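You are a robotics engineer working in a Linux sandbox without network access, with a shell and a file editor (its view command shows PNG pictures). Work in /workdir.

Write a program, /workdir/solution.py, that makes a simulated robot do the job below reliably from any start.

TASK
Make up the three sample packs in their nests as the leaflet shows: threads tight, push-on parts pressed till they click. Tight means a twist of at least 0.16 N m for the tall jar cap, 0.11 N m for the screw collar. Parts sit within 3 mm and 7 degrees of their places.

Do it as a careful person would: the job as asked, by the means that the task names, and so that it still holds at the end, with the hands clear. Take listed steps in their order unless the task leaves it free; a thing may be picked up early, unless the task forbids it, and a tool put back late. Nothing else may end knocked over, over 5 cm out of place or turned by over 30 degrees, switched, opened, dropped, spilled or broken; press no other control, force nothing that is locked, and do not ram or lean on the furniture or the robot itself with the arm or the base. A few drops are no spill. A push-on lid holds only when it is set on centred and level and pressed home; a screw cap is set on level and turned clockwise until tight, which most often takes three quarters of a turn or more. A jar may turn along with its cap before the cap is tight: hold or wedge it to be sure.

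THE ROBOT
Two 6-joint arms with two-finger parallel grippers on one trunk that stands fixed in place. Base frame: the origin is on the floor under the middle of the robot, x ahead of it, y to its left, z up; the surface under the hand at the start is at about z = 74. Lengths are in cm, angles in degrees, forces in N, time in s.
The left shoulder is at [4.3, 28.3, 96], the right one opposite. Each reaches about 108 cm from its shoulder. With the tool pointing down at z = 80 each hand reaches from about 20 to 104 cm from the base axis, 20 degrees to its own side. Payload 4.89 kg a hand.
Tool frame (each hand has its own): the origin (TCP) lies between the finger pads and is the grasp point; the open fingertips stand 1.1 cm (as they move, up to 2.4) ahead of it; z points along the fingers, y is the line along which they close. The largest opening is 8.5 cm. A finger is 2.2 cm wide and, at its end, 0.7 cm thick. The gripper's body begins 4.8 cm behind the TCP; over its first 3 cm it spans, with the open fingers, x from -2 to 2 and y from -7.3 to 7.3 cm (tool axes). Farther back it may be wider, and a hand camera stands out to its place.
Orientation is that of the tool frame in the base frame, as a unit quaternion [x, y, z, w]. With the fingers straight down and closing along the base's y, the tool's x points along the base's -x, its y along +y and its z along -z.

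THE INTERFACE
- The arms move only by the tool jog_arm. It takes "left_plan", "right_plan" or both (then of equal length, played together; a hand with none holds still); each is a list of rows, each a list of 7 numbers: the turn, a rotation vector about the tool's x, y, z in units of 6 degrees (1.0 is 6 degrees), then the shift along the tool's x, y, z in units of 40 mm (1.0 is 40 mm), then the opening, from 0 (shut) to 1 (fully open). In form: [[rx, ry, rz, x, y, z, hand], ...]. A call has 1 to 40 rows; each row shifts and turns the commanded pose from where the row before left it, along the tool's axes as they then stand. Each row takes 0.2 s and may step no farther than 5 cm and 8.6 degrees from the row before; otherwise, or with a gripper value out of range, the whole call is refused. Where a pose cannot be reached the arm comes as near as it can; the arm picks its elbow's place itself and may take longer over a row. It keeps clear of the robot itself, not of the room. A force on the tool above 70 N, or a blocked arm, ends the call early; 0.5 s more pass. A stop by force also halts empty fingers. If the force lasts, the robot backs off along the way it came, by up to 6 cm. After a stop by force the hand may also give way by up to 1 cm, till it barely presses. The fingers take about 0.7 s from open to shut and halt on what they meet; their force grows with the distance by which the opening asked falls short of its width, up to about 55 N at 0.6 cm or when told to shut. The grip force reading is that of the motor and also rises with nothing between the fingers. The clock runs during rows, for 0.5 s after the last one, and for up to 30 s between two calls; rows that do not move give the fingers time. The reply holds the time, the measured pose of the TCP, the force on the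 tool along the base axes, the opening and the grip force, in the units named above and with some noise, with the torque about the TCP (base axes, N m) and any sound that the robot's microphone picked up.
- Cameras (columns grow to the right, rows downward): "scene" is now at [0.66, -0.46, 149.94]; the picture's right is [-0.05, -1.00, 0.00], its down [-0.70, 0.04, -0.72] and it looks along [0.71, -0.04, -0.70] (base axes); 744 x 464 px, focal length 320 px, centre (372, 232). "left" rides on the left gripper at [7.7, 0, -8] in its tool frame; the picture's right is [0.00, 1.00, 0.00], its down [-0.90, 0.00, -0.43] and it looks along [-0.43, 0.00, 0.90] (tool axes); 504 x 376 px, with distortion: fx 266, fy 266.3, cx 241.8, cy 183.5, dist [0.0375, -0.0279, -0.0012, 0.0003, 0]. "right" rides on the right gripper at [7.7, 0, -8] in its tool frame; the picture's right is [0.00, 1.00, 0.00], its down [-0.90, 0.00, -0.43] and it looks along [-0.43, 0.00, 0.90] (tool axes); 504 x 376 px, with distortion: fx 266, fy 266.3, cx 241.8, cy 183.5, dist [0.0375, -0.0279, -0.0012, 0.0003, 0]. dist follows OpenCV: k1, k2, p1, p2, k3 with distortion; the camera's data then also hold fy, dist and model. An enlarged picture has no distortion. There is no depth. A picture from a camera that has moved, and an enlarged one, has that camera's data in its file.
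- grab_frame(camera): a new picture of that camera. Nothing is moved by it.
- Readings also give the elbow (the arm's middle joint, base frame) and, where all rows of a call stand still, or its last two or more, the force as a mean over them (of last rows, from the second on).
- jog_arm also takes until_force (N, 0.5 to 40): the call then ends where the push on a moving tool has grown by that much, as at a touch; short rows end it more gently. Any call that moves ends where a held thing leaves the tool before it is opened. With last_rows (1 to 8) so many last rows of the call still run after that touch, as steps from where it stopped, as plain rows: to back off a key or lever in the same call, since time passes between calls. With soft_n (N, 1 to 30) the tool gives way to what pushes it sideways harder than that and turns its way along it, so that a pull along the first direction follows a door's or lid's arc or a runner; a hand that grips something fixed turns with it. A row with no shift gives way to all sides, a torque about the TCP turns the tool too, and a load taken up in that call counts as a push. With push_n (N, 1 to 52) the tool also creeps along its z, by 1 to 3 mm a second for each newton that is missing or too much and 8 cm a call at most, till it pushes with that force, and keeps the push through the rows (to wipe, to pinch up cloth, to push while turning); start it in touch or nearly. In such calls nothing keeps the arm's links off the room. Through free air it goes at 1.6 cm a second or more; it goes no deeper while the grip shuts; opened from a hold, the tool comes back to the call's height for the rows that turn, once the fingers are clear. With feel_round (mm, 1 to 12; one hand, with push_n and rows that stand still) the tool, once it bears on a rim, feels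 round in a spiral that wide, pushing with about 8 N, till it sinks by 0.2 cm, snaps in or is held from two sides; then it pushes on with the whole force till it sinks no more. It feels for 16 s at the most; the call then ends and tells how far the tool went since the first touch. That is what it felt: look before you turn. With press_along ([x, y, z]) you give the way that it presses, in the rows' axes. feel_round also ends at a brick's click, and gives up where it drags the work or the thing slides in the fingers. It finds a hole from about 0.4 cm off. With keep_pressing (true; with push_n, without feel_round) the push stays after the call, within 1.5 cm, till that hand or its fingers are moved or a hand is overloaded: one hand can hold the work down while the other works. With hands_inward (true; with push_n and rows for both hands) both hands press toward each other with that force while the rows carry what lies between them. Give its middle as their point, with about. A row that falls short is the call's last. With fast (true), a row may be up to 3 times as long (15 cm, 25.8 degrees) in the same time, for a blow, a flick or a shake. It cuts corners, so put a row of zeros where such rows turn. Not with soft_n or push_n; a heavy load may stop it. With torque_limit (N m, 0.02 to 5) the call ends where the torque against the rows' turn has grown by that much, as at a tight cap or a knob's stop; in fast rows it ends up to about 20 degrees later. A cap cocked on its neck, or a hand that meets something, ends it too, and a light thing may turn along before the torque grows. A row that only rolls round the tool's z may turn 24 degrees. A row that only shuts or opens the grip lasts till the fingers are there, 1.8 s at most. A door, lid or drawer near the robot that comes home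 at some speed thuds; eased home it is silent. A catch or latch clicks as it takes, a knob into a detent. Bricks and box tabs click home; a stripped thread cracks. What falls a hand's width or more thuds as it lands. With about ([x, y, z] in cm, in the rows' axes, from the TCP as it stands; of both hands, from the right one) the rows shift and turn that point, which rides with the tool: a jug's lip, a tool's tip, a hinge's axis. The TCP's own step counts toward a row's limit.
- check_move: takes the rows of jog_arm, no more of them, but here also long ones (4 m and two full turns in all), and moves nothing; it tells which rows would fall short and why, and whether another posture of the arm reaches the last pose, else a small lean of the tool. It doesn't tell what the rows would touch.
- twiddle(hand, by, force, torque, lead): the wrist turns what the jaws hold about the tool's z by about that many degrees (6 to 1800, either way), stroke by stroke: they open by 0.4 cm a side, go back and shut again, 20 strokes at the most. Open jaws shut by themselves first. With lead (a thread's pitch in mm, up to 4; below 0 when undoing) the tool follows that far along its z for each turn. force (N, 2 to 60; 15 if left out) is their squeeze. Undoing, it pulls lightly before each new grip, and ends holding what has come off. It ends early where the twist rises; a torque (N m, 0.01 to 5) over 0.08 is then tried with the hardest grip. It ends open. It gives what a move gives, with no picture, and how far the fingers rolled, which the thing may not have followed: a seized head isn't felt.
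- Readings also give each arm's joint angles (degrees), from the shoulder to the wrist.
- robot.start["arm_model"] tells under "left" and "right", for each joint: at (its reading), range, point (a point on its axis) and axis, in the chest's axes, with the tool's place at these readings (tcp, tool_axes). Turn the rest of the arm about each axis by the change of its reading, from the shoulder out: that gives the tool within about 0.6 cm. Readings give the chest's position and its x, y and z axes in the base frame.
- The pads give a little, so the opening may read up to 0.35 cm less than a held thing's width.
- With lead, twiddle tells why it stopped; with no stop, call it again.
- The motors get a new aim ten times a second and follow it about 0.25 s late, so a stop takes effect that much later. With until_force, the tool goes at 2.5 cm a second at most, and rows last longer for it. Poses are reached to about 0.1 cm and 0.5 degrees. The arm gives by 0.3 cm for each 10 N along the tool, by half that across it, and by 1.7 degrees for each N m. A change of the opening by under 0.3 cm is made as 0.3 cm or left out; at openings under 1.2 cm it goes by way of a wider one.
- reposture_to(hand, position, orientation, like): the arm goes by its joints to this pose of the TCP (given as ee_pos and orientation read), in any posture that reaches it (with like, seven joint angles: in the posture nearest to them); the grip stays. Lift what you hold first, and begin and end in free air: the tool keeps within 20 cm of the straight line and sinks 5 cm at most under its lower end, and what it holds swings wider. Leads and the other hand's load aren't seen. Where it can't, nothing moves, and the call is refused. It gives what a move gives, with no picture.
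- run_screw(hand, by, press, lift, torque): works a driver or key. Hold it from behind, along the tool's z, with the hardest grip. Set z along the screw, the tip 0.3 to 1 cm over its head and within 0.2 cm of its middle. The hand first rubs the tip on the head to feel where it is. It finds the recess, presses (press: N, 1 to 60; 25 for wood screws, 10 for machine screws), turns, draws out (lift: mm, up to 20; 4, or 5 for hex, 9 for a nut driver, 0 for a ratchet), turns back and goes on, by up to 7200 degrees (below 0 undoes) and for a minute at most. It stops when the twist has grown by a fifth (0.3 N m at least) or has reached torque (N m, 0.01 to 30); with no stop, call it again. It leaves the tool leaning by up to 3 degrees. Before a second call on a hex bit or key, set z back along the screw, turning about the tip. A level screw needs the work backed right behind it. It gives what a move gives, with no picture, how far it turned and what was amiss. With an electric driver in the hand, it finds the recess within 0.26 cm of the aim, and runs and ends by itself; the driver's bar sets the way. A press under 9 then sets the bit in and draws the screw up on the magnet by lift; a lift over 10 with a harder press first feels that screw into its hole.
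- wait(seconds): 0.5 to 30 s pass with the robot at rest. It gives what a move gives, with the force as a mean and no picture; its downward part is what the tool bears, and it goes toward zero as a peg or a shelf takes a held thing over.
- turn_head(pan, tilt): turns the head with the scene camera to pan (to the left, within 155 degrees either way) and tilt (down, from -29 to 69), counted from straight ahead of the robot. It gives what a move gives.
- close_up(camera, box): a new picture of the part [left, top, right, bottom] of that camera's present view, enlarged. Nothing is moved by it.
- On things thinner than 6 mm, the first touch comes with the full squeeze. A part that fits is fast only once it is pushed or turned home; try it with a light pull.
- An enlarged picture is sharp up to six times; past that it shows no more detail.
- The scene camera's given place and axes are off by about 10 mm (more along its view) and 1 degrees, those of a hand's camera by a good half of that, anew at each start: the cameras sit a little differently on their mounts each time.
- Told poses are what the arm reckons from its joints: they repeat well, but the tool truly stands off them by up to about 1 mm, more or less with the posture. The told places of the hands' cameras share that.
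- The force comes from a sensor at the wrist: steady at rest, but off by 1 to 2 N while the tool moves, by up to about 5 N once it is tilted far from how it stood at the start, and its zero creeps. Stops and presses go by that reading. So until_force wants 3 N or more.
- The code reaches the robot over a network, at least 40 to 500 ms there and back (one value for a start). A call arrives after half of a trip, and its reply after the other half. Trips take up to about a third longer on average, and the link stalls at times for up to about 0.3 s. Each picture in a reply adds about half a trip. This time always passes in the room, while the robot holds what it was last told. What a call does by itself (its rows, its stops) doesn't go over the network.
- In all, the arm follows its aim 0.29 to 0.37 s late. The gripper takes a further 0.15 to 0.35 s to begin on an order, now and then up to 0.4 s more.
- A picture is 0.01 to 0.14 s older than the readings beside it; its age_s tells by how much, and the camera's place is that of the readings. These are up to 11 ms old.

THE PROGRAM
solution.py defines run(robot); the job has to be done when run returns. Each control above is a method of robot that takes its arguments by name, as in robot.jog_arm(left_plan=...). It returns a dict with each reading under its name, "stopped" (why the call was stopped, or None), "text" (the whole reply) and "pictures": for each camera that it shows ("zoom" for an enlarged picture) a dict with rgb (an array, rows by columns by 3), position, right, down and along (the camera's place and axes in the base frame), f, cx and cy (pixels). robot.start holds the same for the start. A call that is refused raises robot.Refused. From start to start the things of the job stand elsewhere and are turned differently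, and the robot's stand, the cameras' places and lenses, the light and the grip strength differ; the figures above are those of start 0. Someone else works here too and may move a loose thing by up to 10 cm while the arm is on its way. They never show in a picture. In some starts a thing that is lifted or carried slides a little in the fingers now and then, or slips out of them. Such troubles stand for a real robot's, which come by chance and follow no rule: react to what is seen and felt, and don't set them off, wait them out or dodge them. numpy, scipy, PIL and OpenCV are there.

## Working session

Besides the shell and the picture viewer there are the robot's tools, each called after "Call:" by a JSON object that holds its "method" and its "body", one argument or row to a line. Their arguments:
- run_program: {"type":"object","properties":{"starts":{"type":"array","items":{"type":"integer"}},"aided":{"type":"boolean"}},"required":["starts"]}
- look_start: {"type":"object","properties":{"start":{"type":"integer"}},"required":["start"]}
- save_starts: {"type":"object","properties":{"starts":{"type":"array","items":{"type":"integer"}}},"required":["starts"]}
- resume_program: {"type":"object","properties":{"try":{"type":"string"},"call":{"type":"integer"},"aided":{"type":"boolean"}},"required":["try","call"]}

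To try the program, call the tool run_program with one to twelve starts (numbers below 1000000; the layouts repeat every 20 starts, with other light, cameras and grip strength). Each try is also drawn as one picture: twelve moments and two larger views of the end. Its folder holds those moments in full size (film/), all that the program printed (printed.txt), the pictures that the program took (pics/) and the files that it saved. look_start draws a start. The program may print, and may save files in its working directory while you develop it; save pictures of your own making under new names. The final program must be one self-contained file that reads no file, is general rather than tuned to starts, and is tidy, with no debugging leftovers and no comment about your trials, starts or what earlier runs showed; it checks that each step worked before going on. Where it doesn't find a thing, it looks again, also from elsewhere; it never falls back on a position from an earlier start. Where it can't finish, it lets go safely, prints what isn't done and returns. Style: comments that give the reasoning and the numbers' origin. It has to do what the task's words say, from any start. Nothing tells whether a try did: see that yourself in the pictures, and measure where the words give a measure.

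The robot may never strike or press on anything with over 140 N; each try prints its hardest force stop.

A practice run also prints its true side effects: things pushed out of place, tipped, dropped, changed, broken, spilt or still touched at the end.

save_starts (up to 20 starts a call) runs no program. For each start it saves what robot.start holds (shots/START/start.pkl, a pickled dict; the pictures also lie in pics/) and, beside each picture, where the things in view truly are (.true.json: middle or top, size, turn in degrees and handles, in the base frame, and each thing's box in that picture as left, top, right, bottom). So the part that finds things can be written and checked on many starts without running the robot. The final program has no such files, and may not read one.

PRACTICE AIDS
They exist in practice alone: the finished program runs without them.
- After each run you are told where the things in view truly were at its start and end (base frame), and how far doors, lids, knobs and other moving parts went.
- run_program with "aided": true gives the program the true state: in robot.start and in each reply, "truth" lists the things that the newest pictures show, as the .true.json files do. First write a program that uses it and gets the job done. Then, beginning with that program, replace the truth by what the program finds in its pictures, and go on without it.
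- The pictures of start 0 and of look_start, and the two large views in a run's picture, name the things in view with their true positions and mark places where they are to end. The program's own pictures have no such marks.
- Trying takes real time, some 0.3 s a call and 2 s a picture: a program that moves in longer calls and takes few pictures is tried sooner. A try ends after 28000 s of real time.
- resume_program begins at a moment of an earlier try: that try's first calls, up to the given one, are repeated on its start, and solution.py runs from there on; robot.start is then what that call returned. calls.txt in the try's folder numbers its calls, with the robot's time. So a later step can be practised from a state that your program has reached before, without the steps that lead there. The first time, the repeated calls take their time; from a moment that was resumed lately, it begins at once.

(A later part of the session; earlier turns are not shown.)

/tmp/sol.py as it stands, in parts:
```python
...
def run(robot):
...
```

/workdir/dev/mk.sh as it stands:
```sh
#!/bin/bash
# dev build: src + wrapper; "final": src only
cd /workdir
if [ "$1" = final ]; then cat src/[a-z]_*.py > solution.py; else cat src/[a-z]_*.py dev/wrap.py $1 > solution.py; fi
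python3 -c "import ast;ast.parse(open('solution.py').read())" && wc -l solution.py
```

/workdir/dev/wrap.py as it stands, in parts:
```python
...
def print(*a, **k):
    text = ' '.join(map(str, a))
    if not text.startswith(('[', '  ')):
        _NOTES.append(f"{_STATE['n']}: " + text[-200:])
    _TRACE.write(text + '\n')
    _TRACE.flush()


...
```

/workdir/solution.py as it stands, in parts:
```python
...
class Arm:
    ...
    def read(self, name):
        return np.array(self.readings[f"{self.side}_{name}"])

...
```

Call:
{"method": "run_program", "body": {
  "starts": [801212,801313,801414,801515,801616,801717,801818,801919,802001,802104,802206,802311],
  "aided": true
}}

```text
start 801212: the program ran to its end; ended at 703 s after 393 calls; force stops 0; side effects: none; picture: runs/050_start801212/film.png
truly, at the start (base frame, cm): square jar middle [48.3, 21.8, 76.3], turned 14.0 degrees; refill pod middle [70.9, 19.3, 76.2], turned -34.0 degrees; sealing disc middle [74.0, 7.0, 75.0], turned 177.0 degrees; square bottle middle [57.8, -39.2, 78.0], turned -100.0 degrees; dip tube pump middle [75.6, -28.0, 79.2], turned -119.0 degrees; airless barrel middle [51.6, -27.5, 77.9], turned 84.0 degrees; follower piston middle [45.0, -30.2, 74.8], turned -137.0 degrees; tall jar cap middle [77.7, 30.3, 75.5], turned 36.0 degrees; screw collar middle [68.0, -23.4, 74.9], turned -42.0 degrees; spout head middle [43.1, -9.1, 75.0], turned -156.0 degrees; airless pump middle [54.9, -13.4, 75.8], turned 37.0 degrees; airless actuator middle [51.7, 13.5, 74.8], turned 123.0 degrees; blue overcap middle [60.2, 43.6, 75.5], turned -21.0 degrees; dip tube stand middle [75.6, -28.0, 77.6], turned -119.0 degrees; leaflet middle [88.5, -0.6, 87.3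], turned -93.0 degrees
truly, at the end (base frame, cm): square jar middle [63.5, 9.6, 77.7], turned -92.0 degrees; refill pod middle [63.5, 9.6, 78.2], turned -50.0 degrees; sealing disc middle [63.5, 9.6, 80.8], turned 176.0 degrees; square bottle middle [63.5, 1.0, 79.4], turned -90.0 degrees; dip tube pump middle [63.5, 1.0, 81.4], turned -89.0 degrees; airless barrel middle [63.5, -7.6, 79.3], turned -90.0 degrees; tall jar cap middle [63.5, 9.6, 80.7], turned -165.0 degrees; screw collar middle [63.5, 1.0, 83.0], turned 5.0 degrees; spout head middle [62.7, 1.0, 86.0], turned -89.0 degrees; airless pump middle [63.5, -7.6, 84.1], turned 36.0 degrees; airless actuator middle [63.5, -7.6, 85.9], turned 108.0 degrees; blue overcap middle [63.5, -7.6, 85.8], turned -66.0 degrees
392: all three packs are made up
393: TRUE END: all in place

start 801313: the program ran to its end; ended at 808 s after 416 calls; force stops 0; side effects: none; picture: runs/050_start801313/film.png
truly, at the start (base frame, cm): square jar middle [68.1, 4.8, 76.3], turned -2.0 degrees; refill pod middle [83.8, 24.2, 76.2], turned -125.0 degrees; sealing disc middle [65.5, 27.8, 75.0], turned 164.0 degrees; square bottle middle [99.7, -38.4, 78.0], turned -97.0 degrees; dip tube pump middle [75.4, -21.4, 79.2], turned -96.0 degrees; airless barrel middle [70.7, -40.5, 77.9], turned -89.0 degrees; follower piston middle [85.7, -35.2, 74.8], turned 19.0 degrees; tall jar cap middle [61.4, 41.9, 75.5], turned -159.0 degrees; screw collar middle [68.2, -8.7, 74.9], turned -177.0 degrees; spout head middle [87.4, -11.3, 75.0], turned -172.0 degrees; airless pump middle [68.3, -28.9, 75.8], turned 91.0 degrees; airless actuator middle [58.2, 17.5, 74.8], turned -29.0 degrees; blue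 overcap middle [75.9, 33.0, 75.5], turned 153.0 degrees; dip tube stand middle [75.4, -21.4, 77.6], turned -96.0 degrees; leaflet middle [103.6, -2.4, 87.3], turned -91.0 degrees
truly, at the end (base frame, cm): square jar middle [78.5, 9.6, 77.7], turned -92.0 degrees; refill pod middle [78.5, 9.6, 78.2], turned -140.0 degrees; sealing disc middle [78.5, 9.6, 80.8], turned 147.0 degrees; square bottle middle [78.5, 1.0, 79.4], turned -92.0 degrees; airless barrel middle [78.5, -7.6, 79.3], turned -91.0 degrees; tall jar cap middle [78.5, 9.6, 80.7], turned 0.0 degrees; screw collar middle [78.5, 1.0, 83.0], turned -158.0 degrees; spout head middle [77.7, 1.0, 86.0], turned -89.0 degrees; airless pump middle [78.5, -7.6, 84.1], turned 106.0 degrees; airless actuator middle [78.5, -7.6, 85.9], turned -44.0 degrees; blue overcap middle [78.5, -7.6, 85.8], turned 122.0 degrees
415: all three packs are made up
416: TRUE END: all in place

start 801414: the program ran to its end; ended at 794 s after 383 calls; force stops 0; side effects: none; picture: runs/050_start801414/film.png
truly, at the start (base frame, cm): square jar middle [47.1, -2.4, 76.3], turned -100.0 degrees; refill pod middle [69.6, 25.6, 76.2], turned -18.0 degrees; sealing disc middle [49.4, 18.6, 75.0], turned 39.0 degrees; square bottle middle [71.8, -11.4, 78.0], turned 82.0 degrees; dip tube pump middle [76.4, -39.9, 79.2], turned -55.0 degrees; airless barrel middle [53.3, -20.7, 77.9], turned 59.0 degrees; follower piston middle [49.8, -11.6, 74.8], turned -99.0 degrees; tall jar cap middle [61.9, 21.1, 75.5], turned 179.0 degrees; screw collar middle [88.7, -44.3, 74.9], turned -88.0 degrees; spout head middle [64.5, -27.9, 75.0], turned 155.0 degrees; airless pump middle [59.0, -31.8, 75.8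], turned -2.0 degrees; airless actuator middle [52.9, 5.2, 74.8], turned 67.0 degrees; blue overcap middle [87.2, 27.0, 75.5], turned 23.0 degrees; dip tube stand middle [76.4, -39.9, 77.6], turned -55.0 degrees
truly, at the end (base frame, cm): square jar middle [63.5, -0.4, 77.7], turned -92.0 degrees; refill pod middle [63.5, -0.4, 78.2], turned -42.0 degrees; sealing disc middle [63.6, -0.4, 80.7], turned 24.0 degrees; square bottle middle [63.5, -9.0, 79.4], turned -91.0 degrees; dip tube pump middle [63.5, -9.0, 81.4], turned -26.0 degrees; airless barrel middle [63.5, -17.6, 79.3], turned -92.0 degrees; follower piston middle [63.5, -17.6, 76.6], turned -96.0 degrees; tall jar cap middle [63.5, -0.4, 80.7], turned -26.0 degrees; screw collar middle [63.5, -9.0, 83.0], turned -51.0 degrees; spout head middle [62.7, -9.0, 86.0], turned -89.0 degrees; airless pump middle [63.5, -17.6, 84.1], turned 12.0 degrees; airless actuator middle [63.5, -17.6, 85.9], turned 52.0 degrees; blue overcap middle [63.5, -17.6, 85.8], turned -7.0 degrees
382: all three packs are made up
383: TRUE END: all in place

start 801515: the program ran to its end; ended at 819 s after 410 calls; force stops 0; side effects: none; picture: runs/050_start801515/film.png
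truly, at the start (base frame, cm): square jar middle [75.8, 25.1, 76.3], turned 48.0 degrees; refill pod middle [86.0, 37.7, 76.2], turned -176.0 degrees; sealing disc middle [57.5, 6.8, 75.0], turned 28.0 degrees; square bottle middle [76.1, -32.8, 78.0], turned 119.0 degrees; dip tube pump middle [82.2, -42.6, 79.2], turned -96.0 degrees; airless barrel middle [53.2, -44.7, 77.9], turned 115.0 degrees; follower piston middle [94.4, -41.8, 74.8], turned 78.0 degrees; tall jar cap middle [59.0, 19.8, 75.5], turned -78.0 degrees; screw collar middle [70.7, -48.3, 74.9], turned -13.0 degrees; spout head middle [49.1, -20.7, 75.0], turned -9.0 degrees; airless pump middle [66.9, -40.3, 75.8], turned -155.0 degrees; airless actuator middle [75.2, 13.6, 74.8], turned 100.0 degrees; blue overcap middle [63.4, -0.3, 75.5], turned 134.0 degrees; dip tube stand middle [82.2, -42.6, 77.6], turned -96.0 degrees
truly, at the end (base frame, cm): square jar middle [73.5, -0.4, 77.7], turned -92.0 degrees; refill pod middle [73.5, -0.4, 78.2], turned 152.0 degrees; sealing disc middle [73.5, -0.4, 80.8], turned 23.0 degrees; square bottle middle [73.5, -9.0, 79.4], turned -92.0 degrees; airless barrel middle [73.5, -17.6, 79.3], turned -91.0 degrees; follower piston middle [73.5, -17.7, 76.6], turned 112.0 degrees; tall jar cap middle [73.5, -0.4, 80.7], turned 92.0 degrees; screw collar middle [73.5, -9.0, 83.0], turned 25.0 degrees; spout head middle [72.7, -9.0, 86.0], turned -91.0 degrees; airless pump middle [73.5, -17.6, 84.1], turned -140.0 degrees; airless actuator middle [73.5, -17.6, 85.9], turned 71.0 degrees; blue overcap middle [73.5, -17.6, 85.8], turned 119.0 degrees
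48: trying again: the square jar is not where it was
409: all three packs are made up
410: TRUE END: all in place

start 801616: the program ran to its end; ended at 858 s after 411 calls; force stops 0; side effects: none; picture: runs/050_start801616/film.png
truly, at the start (base frame, cm): square jar middle [63.1, -3.9, 76.3], turned 18.0 degrees; refill pod middle [90.9, 19.8, 76.2], turned 122.0 degrees; sealing disc middle [55.5, 17.3, 75.0], turned -51.0 degrees; square bottle middle [66.5, -42.9, 78.0], turned 96.0 degrees; dip tube pump middle [79.9, -23.6, 79.2], turned -106.0 degrees; airless barrel middle [84.0, -8.6, 77.9], turned 163.0 degrees; follower piston middle [80.0, -30.6, 74.8], turned -59.0 degrees; tall jar cap middle [64.8, 29.9, 75.5], turned -176.0 degrees; screw collar middle [63.5, -27.0, 74.9], turned 174.0 degrees; spout head middle [60.0, -11.4, 75.0], turned -162.0 degrees; airless pump middle [62.8, -17.1, 75.8], turned 164.0 degrees; blue overcap middle [76.9, 21.4, 75.5], turned -27.0 degrees; dip tube stand middle [79.9, -23.6, 77.6], turned -106.0 degrees
truly, at the end (base frame, cm): square jar middle [73.5, 9.6, 77.7], turned -92.0 degrees; refill pod middle [73.5, 9.6, 78.2], turned 120.0 degrees; sealing disc middle [73.5, 9.6, 80.7], turned -62.0 degrees; square bottle middle [73.5, 1.0, 79.4], turned -92.0 degrees; dip tube pump middle [73.5, 1.0, 81.4], turned -92.0 degrees; airless barrel middle [73.5, -7.6, 79.3], turned -89.0 degrees; follower piston middle [73.6, -7.6, 76.6], turned -24.0 degrees; tall jar cap middle [73.5, 9.6, 80.7], turned -6.0 degrees; screw collar middle [73.5, 1.0, 83.0], turned -154.0 degrees; spout head middle [72.6, 1.0, 86.0], turned -89.0 degrees; airless pump middle [73.5, -7.6, 84.1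], turned 179.0 degrees; blue overcap middle [73.5, -7.6, 85.8], turned -59.0 degrees
183: trying again: the screw collar is not where it was
410: all three packs are made up
411: TRUE END: all in place

start 801717: the program ran to its end; ended at 795 s after 397 calls; force stops 0; side effects: none; picture: runs/050_start801717/film.png
truly, at the start (base frame, cm): square jar middle [56.1, 35.8, 76.3], turned 42.0 degrees; refill pod middle [78.1, -5.1, 76.2], turned -91.0 degrees; sealing disc middle [77.6, 24.8, 75.0], turned -73.0 degrees; square bottle middle [47.9, -10.7, 78.0], turned -67.0 degrees; dip tube pump middle [65.4, -33.4, 79.2], turned -121.0 degrees; airless barrel middle [55.5, -50.9, 77.9], turned 31.0 degrees; follower piston middle [57.6, -32.6, 74.8], turned 122.0 degrees; tall jar cap middle [67.2, 22.2, 75.5], turned 157.0 degrees; screw collar middle [60.6, -14.9, 74.9], turned 179.0 degrees; spout head middle [77.8, -14.0, 75.0], turned -86.0 degrees; airless pump middle [87.2, -35.6, 75.8], turned 44.0 degrees; airless actuator middle [43.7, 14.3, 74.8], turned -80.0 degrees; blue overcap middle [84.1, 32.3, 75.5], turned 157.0 degrees; dip tube stand middle [65.4, -33.4, 77.6], turned -121.0 degrees
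truly, at the end (base frame, cm): square jar middle [68.5, 9.6, 77.7], turned -92.0 degrees; refill pod middle [68.5, 9.6, 78.2], turned -78.0 degrees; sealing disc middle [68.5, 9.6, 80.7], turned -90.0 degrees; square bottle middle [68.5, 1.0, 79.4], turned -92.0 degrees; dip tube pump middle [68.5, 1.0, 81.4], turned -92.0 degrees; airless barrel middle [68.5, -7.6, 79.3], turned -89.0 degrees; tall jar cap middle [68.5, 9.6, 80.7], turned -29.0 degrees; screw collar middle [68.5, 1.0, 83.0], turned -159.0 degrees; spout head middle [67.6, 1.0, 86.0], turned -89.0 degrees; airless pump middle [68.5, -7.6, 84.1], turned 60.0 degrees; airless actuator middle [68.5, -7.6, 85.9], turned -94.0 degrees; blue overcap middle [68.5, -7.6, 85.8], turned 127.0 degrees
396: all three packs are made up
397: TRUE END: all in place

start 801818: the program ran to its end; ended at 912 s after 439 calls; force stops 0; side effects: none; picture: runs/050_start801818/film.png
truly, at the start (base frame, cm): square jar middle [59.2, 31.4, 76.3], turned 128.0 degrees; refill pod middle [83.9, 3.3, 76.2], turned 152.0 degrees; sealing disc middle [80.2, 27.6, 75.0], turned 136.0 degrees; square bottle middle [48.4, -18.1, 78.0], turned 124.0 degrees; dip tube pump middle [75.1, -25.9, 79.2], turned -116.0 degrees; airless barrel middle [84.5, -7.6, 77.9], turned 63.0 degrees; follower piston middle [61.1, -24.8, 74.8], turned 66.0 degrees; tall jar cap middle [56.9, 14.5, 75.5], turned 12.0 degrees; screw collar middle [86.5, -46.1, 74.9], turned -143.0 degrees; spout head middle [62.2, -33.4, 75.0], turned 165.0 degrees; airless pump middle [93.2, -30.0, 75.8], turned 162.0 degrees; airless actuator middle [87.1, 14.6, 74.8], turned 163.0 degrees; blue overcap middle [87.9,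 25.1, 75.5], turned -79.0 degrees; dip tube stand middle [75.1, -25.9, 77.6], turned -116.0 degrees
truly, at the end (base frame, cm): square jar middle [73.5, 4.6, 77.7], turned -92.0 degrees; refill pod middle [73.5, 4.6, 78.2], turned 152.0 degrees; sealing disc middle [73.5, 4.6, 80.8], turned 123.0 degrees; square bottle middle [73.5, -4.0, 79.4], turned -91.0 degrees; airless barrel middle [73.5, -12.7, 79.3], turned -88.0 degrees; tall jar cap middle [73.5, 4.6, 80.7], turned -177.0 degrees; screw collar middle [73.5, -4.0, 83.0], turned -109.0 degrees; spout head middle [72.7, -4.0, 86.0], turned -89.0 degrees; airless pump middle [73.5, -12.7, 84.1], turned 177.0 degrees; airless actuator middle [73.5, -12.7, 85.9], turned 134.0 degrees; blue overcap middle [73.5, -12.7, 85.8], turned -110.0 degrees
159: trying again: the follower piston has slipped
438: all three packs are made up
439: TRUE END: all in place

start 801919: the program ran to its end; ended at 771 s after 399 calls; force stops 0; side effects: none; picture: runs/050_start801919/film.png
truly, at the start (base frame, cm): square jar middle [80.8, 7.1, 76.3], turned -132.0 degrees; refill pod middle [55.1, 43.3, 76.2], turned -115.0 degrees; sealing disc middle [81.7, 50.0, 75.0], turned -75.0 degrees; square bottle middle [72.2, -47.1, 78.0], turned 99.0 degrees; dip tube pump middle [73.4, -20.9, 79.2], turned -53.0 degrees; airless barrel middle [88.7, -34.7, 77.9], turned 150.0 degrees; follower piston middle [77.0, -28.5, 74.8], turned -117.0 degrees; tall jar cap middle [90.4, 31.1, 75.5], turned -160.0 degrees; screw collar middle [82.2, -20.4, 74.9], turned -67.0 degrees; spout head middle [61.8, -24.2, 75.0], turned 94.0 degrees; airless pump middle [58.0, -43.6, 75.8], turned -126.0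 degrees; airless actuator middle [77.0, 41.7, 74.8], turned 53.0 degrees; blue overcap middle [70.7, 26.8, 75.5], turned 53.0 degrees; dip tube stand middle [73.4, -20.9, 77.6], turned -53.0 degrees; leaflet middle [96.9, -6.6, 87.3], turned -93.0 degrees
truly, at the end (base frame, cm): square jar middle [68.5, 9.6, 77.7], turned -92.0 degrees; refill pod middle [68.5, 9.6, 78.2], turned -146.0 degrees; sealing disc middle [68.5, 9.5, 80.7], turned -105.0 degrees; square bottle middle [68.5, 1.0, 79.4], turned -92.0 degrees; dip tube pump middle [68.5, 1.0, 81.4], turned -39.0 degrees; airless barrel middle [68.5, -7.6, 79.3], turned -90.0 degrees; tall jar cap middle [68.5, 9.6, 80.7], turned -3.0 degrees; screw collar middle [68.5, 1.0, 83.0], turned -48.0 degrees; spout head middle [67.6, 1.0, 86.0], turned -90.0 degrees; airless pump middle [68.5, -7.6, 84.1], turned -84.0 degrees; airless actuator middle [68.5, -7.6, 85.9], turned 24.0 degrees; blue overcap middle [68.5, -7.6, 85.8], turned 24.0 degrees
258: trying again: the fingers did not shut on the airless pump
398: all three packs are made up
399: TRUE END: ['spout head [67.6, 1.0, 86.0] yaw -90.0 tilt 4']

start 802001: the program ran to its end; ended at 735 s after 373 calls; force stops 0; side effects: none; picture: runs/050_start802001/film.png
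truly, at the start (base frame, cm): square jar middle [52.4, 20.0, 76.3], turned -69.0 degrees; refill pod middle [76.3, -8.7, 76.2], turned 98.0 degrees; sealing disc middle [50.6, 37.5, 75.0], turned -171.0 degrees; square bottle middle [46.5, -50.6, 78.0], turned 17.0 degrees; dip tube pump middle [81.5, -35.2, 79.2], turned -116.0 degrees; airless barrel middle [38.4, -32.1, 77.9], turned -135.0 degrees; follower piston middle [69.5, -42.5, 74.8], turned -136.0 degrees; tall jar cap middle [66.6, 13.8, 75.5], turned 99.0 degrees; screw collar middle [72.7, -18.5, 74.9], turned -65.0 degrees; spout head middle [62.8, -36.7, 75.0], turned -122.0 degrees; airless pump middle [61.7, -43.5, 75.8], turned -118.0 degrees; airless actuator middle [67.4, 22.2, 74.8], turned -137.0 degrees; blue overcap middle [67.9, 39.0, 75.5], turned 173.0 degrees; dip tube stand middle [81.5, -35.2, 77.6], turned -116.0 degrees
truly, at the end (base frame, cm): square jar middle [63.5, -0.4, 77.7], turned -92.0 degrees; refill pod middle [63.5, -0.4, 78.2], turned 114.0 degrees; sealing disc middle [63.6, -0.4, 80.8], turned 157.0 degrees; square bottle middle [63.5, -9.0, 79.4], turned -92.0 degrees; dip tube pump middle [63.4, -9.0, 81.4], turned -102.0 degrees; airless barrel middle [63.5, -17.6, 79.3], turned -88.0 degrees; tall jar cap middle [63.5, -0.4, 80.7], turned -86.0 degrees; screw collar middle [63.5, -9.0, 83.0], turned -31.0 degrees; spout head middle [62.6, -9.0, 86.0], turned -89.0 degrees; airless pump middle [63.5, -17.6, 84.1], turned -102.0 degrees; airless actuator middle [63.5, -17.6, 85.9], turned -165.0 degrees; blue overcap middle [63.5, -17.6, 85.8], turned 128.0 degrees
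372: all three packs are made up
373: TRUE END: all in place

start 802104: the program ran to its end; ended at 750 s after 397 calls; force stops 0; side effects: none; picture: runs/050_start802104/film.png
truly, at the start (base frame, cm): square jar middle [70.6, 26.1, 76.3], turned -109.0 degrees; refill pod middle [74.9, 11.3, 76.2], turned -89.0 degrees; sealing disc middle [81.8, 30.0, 75.0], turned 102.0 degrees; square bottle middle [64.4, -56.3, 78.0], turned -147.0 degrees; dip tube pump middle [82.5, -40.1, 79.2], turned -109.0 degrees; airless barrel middle [51.3, -45.2, 77.9], turned 150.0 degrees; follower piston middle [73.3, -28.7, 74.8], turned -138.0 degrees; tall jar cap middle [54.8, -4.1, 75.5], turned 19.0 degrees; screw collar middle [75.5, -10.7, 74.9], turned 159.0 degrees; spout head middle [73.5, -35.6, 75.0], turned -164.0 degrees; airless pump middle [58.2, -20.7, 75.8], turned 61.0 degrees; airless actuator middle [61.0, 35.1, 74.8], turned 56.0 degrees; blue overcap middle [48.8, 11.6, 75.5], turned -14.0 degrees; dip tube stand middle [82.5, -40.1, 77.6], turned -109.0 degrees
truly, at the end (base frame, cm): square jar middle [68.5, -0.4, 77.7], turned -92.0 degrees; refill pod middle [68.5, -0.4, 78.2], turned -108.0 degrees; sealing disc middle [68.5, -0.4, 80.8], turned 73.0 degrees; square bottle middle [68.5, -9.0, 79.4], turned -92.0 degrees; airless barrel middle [68.5, -17.6, 79.3], turned -91.0 degrees; follower piston middle [68.6, -17.6, 76.6], turned -129.0 degrees; tall jar cap middle [68.5, -0.4, 80.7], turned -153.0 degrees; screw collar middle [68.5, -9.0, 83.0], turned 167.0 degrees; spout head middle [67.7, -9.0, 86.0], turned -89.0 degrees; airless pump middle [68.5, -17.6, 84.1], turned 61.0 degrees; airless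 actuator middle [68.5, -17.6, 85.9], turned 10.0 degrees; blue overcap middle [68.5, -17.6, 85.8], turned -30.0 degrees
108: trying again: the refill pod is not where it was
396: all three packs are made up
397: TRUE END: all in place

start 802206: the program ran to its end; ended at 781 s after 399 calls; force stops 0; side effects: none; picture: runs/050_start802206/film.png
truly, at the start (base frame, cm): square jar middle [60.5, 26.8, 76.3], turned -36.0 degrees; refill pod middle [64.4, 14.1, 76.2], turned -43.0 degrees; sealing disc middle [76.0, 31.0, 75.0], turned 163.0 degrees; square bottle middle [62.2, -29.8, 78.0], turned -127.0 degrees; dip tube pump middle [70.7, -38.1, 79.2], turned -84.0 degrees; airless barrel middle [53.3, -49.6, 77.9], turned -82.0 degrees; follower piston middle [56.4, -44.1, 74.8], turned 30.0 degrees; tall jar cap middle [46.9, 10.7, 75.5], turned -88.0 degrees; screw collar middle [69.9, -20.7, 74.9], turned 121.0 degrees; spout head middle [69.6, -14.7, 75.0], turned 118.0 degrees; airless pump middle [52.9, -38.4, 75.8], turned -89.0 degrees; airless actuator middle [73.4, 22.0, 74.8], turned 174.0 degrees; blue overcap middle [43.3, -11.1, 75.5], turned -136.0 degrees; leaflet middle [85.9, -10.3, 87.3], turned -84.0 degrees; dip tube stand middle [70.7, -38.1, 77.6], turned -84.0 degrees
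truly, at the end (base frame, cm): square jar middle [58.5, -0.4, 77.7], turned -92.0 degrees; refill pod middle [58.5, -0.4, 78.2], turned -61.0 degrees; sealing disc middle [58.5, -0.4, 80.8], turned 132.0 degrees; square bottle middle [58.5, -9.0, 79.4], turned -92.0 degrees; dip tube pump middle [58.5, -9.0, 81.4], turned -55.0 degrees; airless barrel middle [58.5, -17.6, 79.3], turned -89.0 degrees; tall jar cap middle [58.5, -0.4, 80.7], turned 86.0 degrees; screw collar middle [58.5, -9.0, 83.0], turned 143.0 degrees; spout head middle [57.7, -9.0, 86.0], turned -89.0 degrees; airless pump middle [58.5, -17.6, 84.1], turned -74.0 degrees; airless actuator middle [58.5, -17.6, 85.9], turned 143.0 degrees; blue overcap middle [58.5, -17.6, 85.8], turned -136.0 degrees
136: trying again: the fingers did not shut on the follower piston
398: all three packs are made up
399: TRUE END: all in place

start 802311: the program ran to its end; ended at 878 s after 436 calls; force stops 0; side effects: none; picture: runs/050_start802311/film.png
truly, at the start (base frame, cm): square jar middle [57.7, 22.3, 76.3], turned -172.0 degrees; refill pod middle [80.9, -6.5, 76.2], turned -80.0 degrees; sealing disc middle [79.3, 12.5, 75.0], turned 60.0 degrees; square bottle middle [52.3, 4.0, 78.0], turned -148.0 degrees; dip tube pump middle [71.6, -19.7, 79.2], turned -78.0 degrees; airless barrel middle [81.7, -31.7, 77.9], turned 151.0 degrees; follower piston middle [59.6, -22.7, 74.8], turned -115.0 degrees; tall jar cap middle [70.0, 55.9, 75.5], turned 25.0 degrees; screw collar middle [73.7, -40.8, 74.9], turned -128.0 degrees; spout head middle [57.0, -38.8, 75.0], turned -159.0 degrees; airless pump middle [56.5, -11.5, 75.8], turned 99.0 degrees; airless actuator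 middle [70.3, 36.9, 74.8], turned 61.0 degrees; blue overcap middle [68.0, 30.1, 75.5], turned 28.0 degrees; dip tube stand middle [71.6, -19.7, 77.6], turned -78.0 degrees; faults bin middle [99.0, 61.0, 77.7], turned -87.0 degrees
truly, at the end (base frame, cm): square jar middle [68.5, 14.6, 77.7], turned -92.0 degrees; sealing disc middle [68.5, 14.6, 80.8], turned 57.0 degrees; square bottle middle [68.5, 6.0, 79.4], turned -92.0 degrees; dip tube pump middle [68.5, 6.0, 81.4], turned -49.0 degrees; airless barrel middle [68.5, -2.6, 79.3], turned -94.0 degrees; tall jar cap middle [68.5, 14.6, 80.7], turned -180.0 degrees; screw collar middle [68.5, 6.0, 83.0], turned -90.0 degrees; spout head middle [67.6, 6.0, 86.0], turned -89.0 degrees; airless pump middle [68.5, -2.6, 84.1], turned 114.0 degrees; airless actuator middle [68.5, -2.6, 85.9], turned 36.0 degrees; blue overcap middle [68.5, -2.6, 85.8], turned -2.0 degrees
342: trying again: the spout head has slipped
435: all three packs are made up
436: TRUE END: all in place
```

```bash
cd /workdir; sed -n '/=========== spout head/,/=========== airless actuator/p' runs/050_start801919/trace.txt | grep -v measure | cut -c1-200; python3 - <<'E'
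import pickle
def show(run,names,lo,hi):
    L=pickle.load(open(f'/workdir/runs/{run}/log.pkl','rb')); last={}
    for i,(n,k,r) in enumerate(L):
        if isinstance(r,dict) and lo<=i<=hi:
            for t in r.get('truth') or []:
                if t['name'] in names:
                    key=(t['centre'],t['yaw'],t['tilt'])
                    if last.get(t['name'])!=key: print(run[-6:],i,n,t['name'],key)
                    last[t['name']]=key
show('050_start801919',('spout head','dip tube pump'),335,400)
show('050_start801919',('airless pump',),245,262)
show('050_start802206',('follower piston',),125,140)
E
grep -B4 "did not shut" runs/050_start801919/trace.txt runs/050_start802206/trace.txt -h | cut -c1-170
```

```text
[ 337  640.0] fit =========== spout head
[ 340  651.8]   look_round -> True spout head at [ 61.72 -24.21  75.01] yaw -176 tilt 0 ERR [-0.08 -0.01  0.01] yaw -0 truetilt 0
[ 340  651.8]   plan -> right final=True pick yaw -11 slant 0 put yaw 166 slant 0 tilt 0 open 3.5 goal [68.58  0.96 85.  ]
[ 344  658.8]     jog 5 {'until_force': 8} z 76.99 F [0.1, -0.5, -0.4] Tz 0.02 gap 3.48  
[ 345  660.4]   take -> spout head at [ 61.7  -24.22  75.08] yaw -176 tilt 0 ERR [-0.1  -0.02  0.08] yaw 0 truetilt 0 gap 1.88 hold [  0.01   0.02   2.91  -0.19   0.49 165.11]
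[ 348  671.3]     check_hold -> True spout head at [67.85  1.   88.21] yaw 1 tilt 4 ERR [ 0.05 -0.1   0.21] yaw 1 truetilt 0 hold [-0.01  0.01  2.9 ]
[ 348  671.3]   line_up -> [-0.15 -0.01  0.  ]
[ 351  675.9]     jog 5 {'until_force': 5} z 88.63 F [0.8, 0.3, -0.3] Tz 0.01 gap 1.88 stopped in row 5 (right hand): the force on the tool changed by as muc 
[ 351  675.9]   insert -> True left [ 0.05 -0.06  0.74]
[ 352  678.3]     jog 8 {'push_n': 20} z 88.08 F [-2.3, -1.3, 15.9] Tz 0.02 gap 1.88  ['heard: snap']
[ 353  679.2]   press -> 15.9
[ 357  688.5]   look_at_seat -> True spout head at [67.51  0.94 86.1 ] yaw 0 tilt 3 ERR [-0.09 -0.06  0.1 ] yaw 0 truetilt 4 off seat [0.23 0.14 2.73 0.27]
[ 357  688.5] fit -> spout head fitted=True
[ 357  688.5] fit =========== airless actuator
801919 335 jog_arm dip tube pump ([68.5, 1.0, 81.4], -39.0, 0)
801919 335 jog_arm spout head ([61.8, -24.2, 75.0], 94.0, 0)
801919 346 jog_arm spout head ([67.2, -0.7, 88.1], -103.0, 0)
801919 347 jog_arm spout head ([67.8, 1.1, 88.0], -90.0, 0)
801919 349 jog_arm spout head ([67.5, 1.0, 87.2], -90.0, 4)
801919 350 jog_arm spout head ([67.5, 0.9, 87.2], -90.0, 4)
801919 351 jog_arm spout head ([67.6, 1.0, 86.6], -90.0, 4)
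801919 352 jog_arm spout head ([67.6, 1.0, 86.0], -90.0, 4)
801919 245 jog_arm airless pump ([58.0, -43.6, 75.8], -126.0, 0)
801919 255 jog_arm airless pump ([63.5, -43.4, 75.8], -126.0, 0)
802206 125 jog_arm follower piston ([56.4, -44.1, 74.8], 30.0, 0)
802206 132 jog_arm follower piston ([65.2, -44.5, 74.8], 35.0, 0)
[ 252  481.1]   look_round -> True airless pump at [ 57.84 -43.55  75.84] yaw 0 tilt 0 ERR [-0.16  0.05  0.04] yaw 36 truetilt 0
[ 252  481.1]   plan -> right final=True pick yaw 0 slant 0 put yaw 31 slant 0 tilt 0 open 5.0 goal [68.68 -7.64 82.2 ]
[ 254  485.5]     measure -> share 0.84 moved [ 0.07 -0.    0.01] [ 0. -0. -0.]
[ 256  489.1]     jog 7 {'until_force': 8} z 77.55 F [0.1, 0.7, 0.5] Tz 0.04 gap 5.04  
trying again: the fingers did not shut on the airless pump
--
[ 128  276.8]   look_round -> True follower piston at [ 56.35 -44.13  74.79] yaw 0 tilt 0 ERR [-0.05 -0.03 -0.01] yaw -120 truetilt 0
[ 128  276.8]   plan -> right final=True pick yaw 0 slant 0 put yaw 30 slant 0 tilt 0 open 4.2 goal [ 58.59 -17.57  75.8 ]
[ 130  281.2]     measure -> share 1.00 moved [-0.09  0.03  0.1 ] [ 0. -0. -0.]
[ 132  284.4]     jog 3 {'until_force': 8} z 77.21 F [0.1, 0.3, 0.5] Tz -0.01 gap 4.24  
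trying again: the fingers did not shut on the follower piston
```

```bash
cd /workdir; dev/mk.sh final; wc solution.py; awk 'length>120' solution.py | wc -l; grep -n -i -E "dev/|trace|truth|debug|trial|start [0-9]|open\(|pickle|imwrite|earlier run" solution.py | head -20; python -c "import ast;ast.parse(open('solution.py').read());print('ok')"; cp solution.py /tmp/final_v8.py; rm -rf /tmp/src_v8; cp -r src /tmp/src_v8
```

```text
1939 solution.py
  1939  12857 102734 solution.py
0
761:    # Trial poses first, so that the fit does not settle on a neighbouring edge.
764:        trials = six + share * scatter * spread
765:        turns = Rotation.from_rotvec(trials[:, 3:], degrees=True).as_matrix().transpose(0, 2, 1)
766:        worth = -0.004 * ((trials / spread) ** 2).sum(1)
768:            pixels = view.project(apply(pivot, apply(inverse(pivot), points) @ turns + trials[:, None, :3]))
772:        six = trials[worth.argmax()]
ok
```

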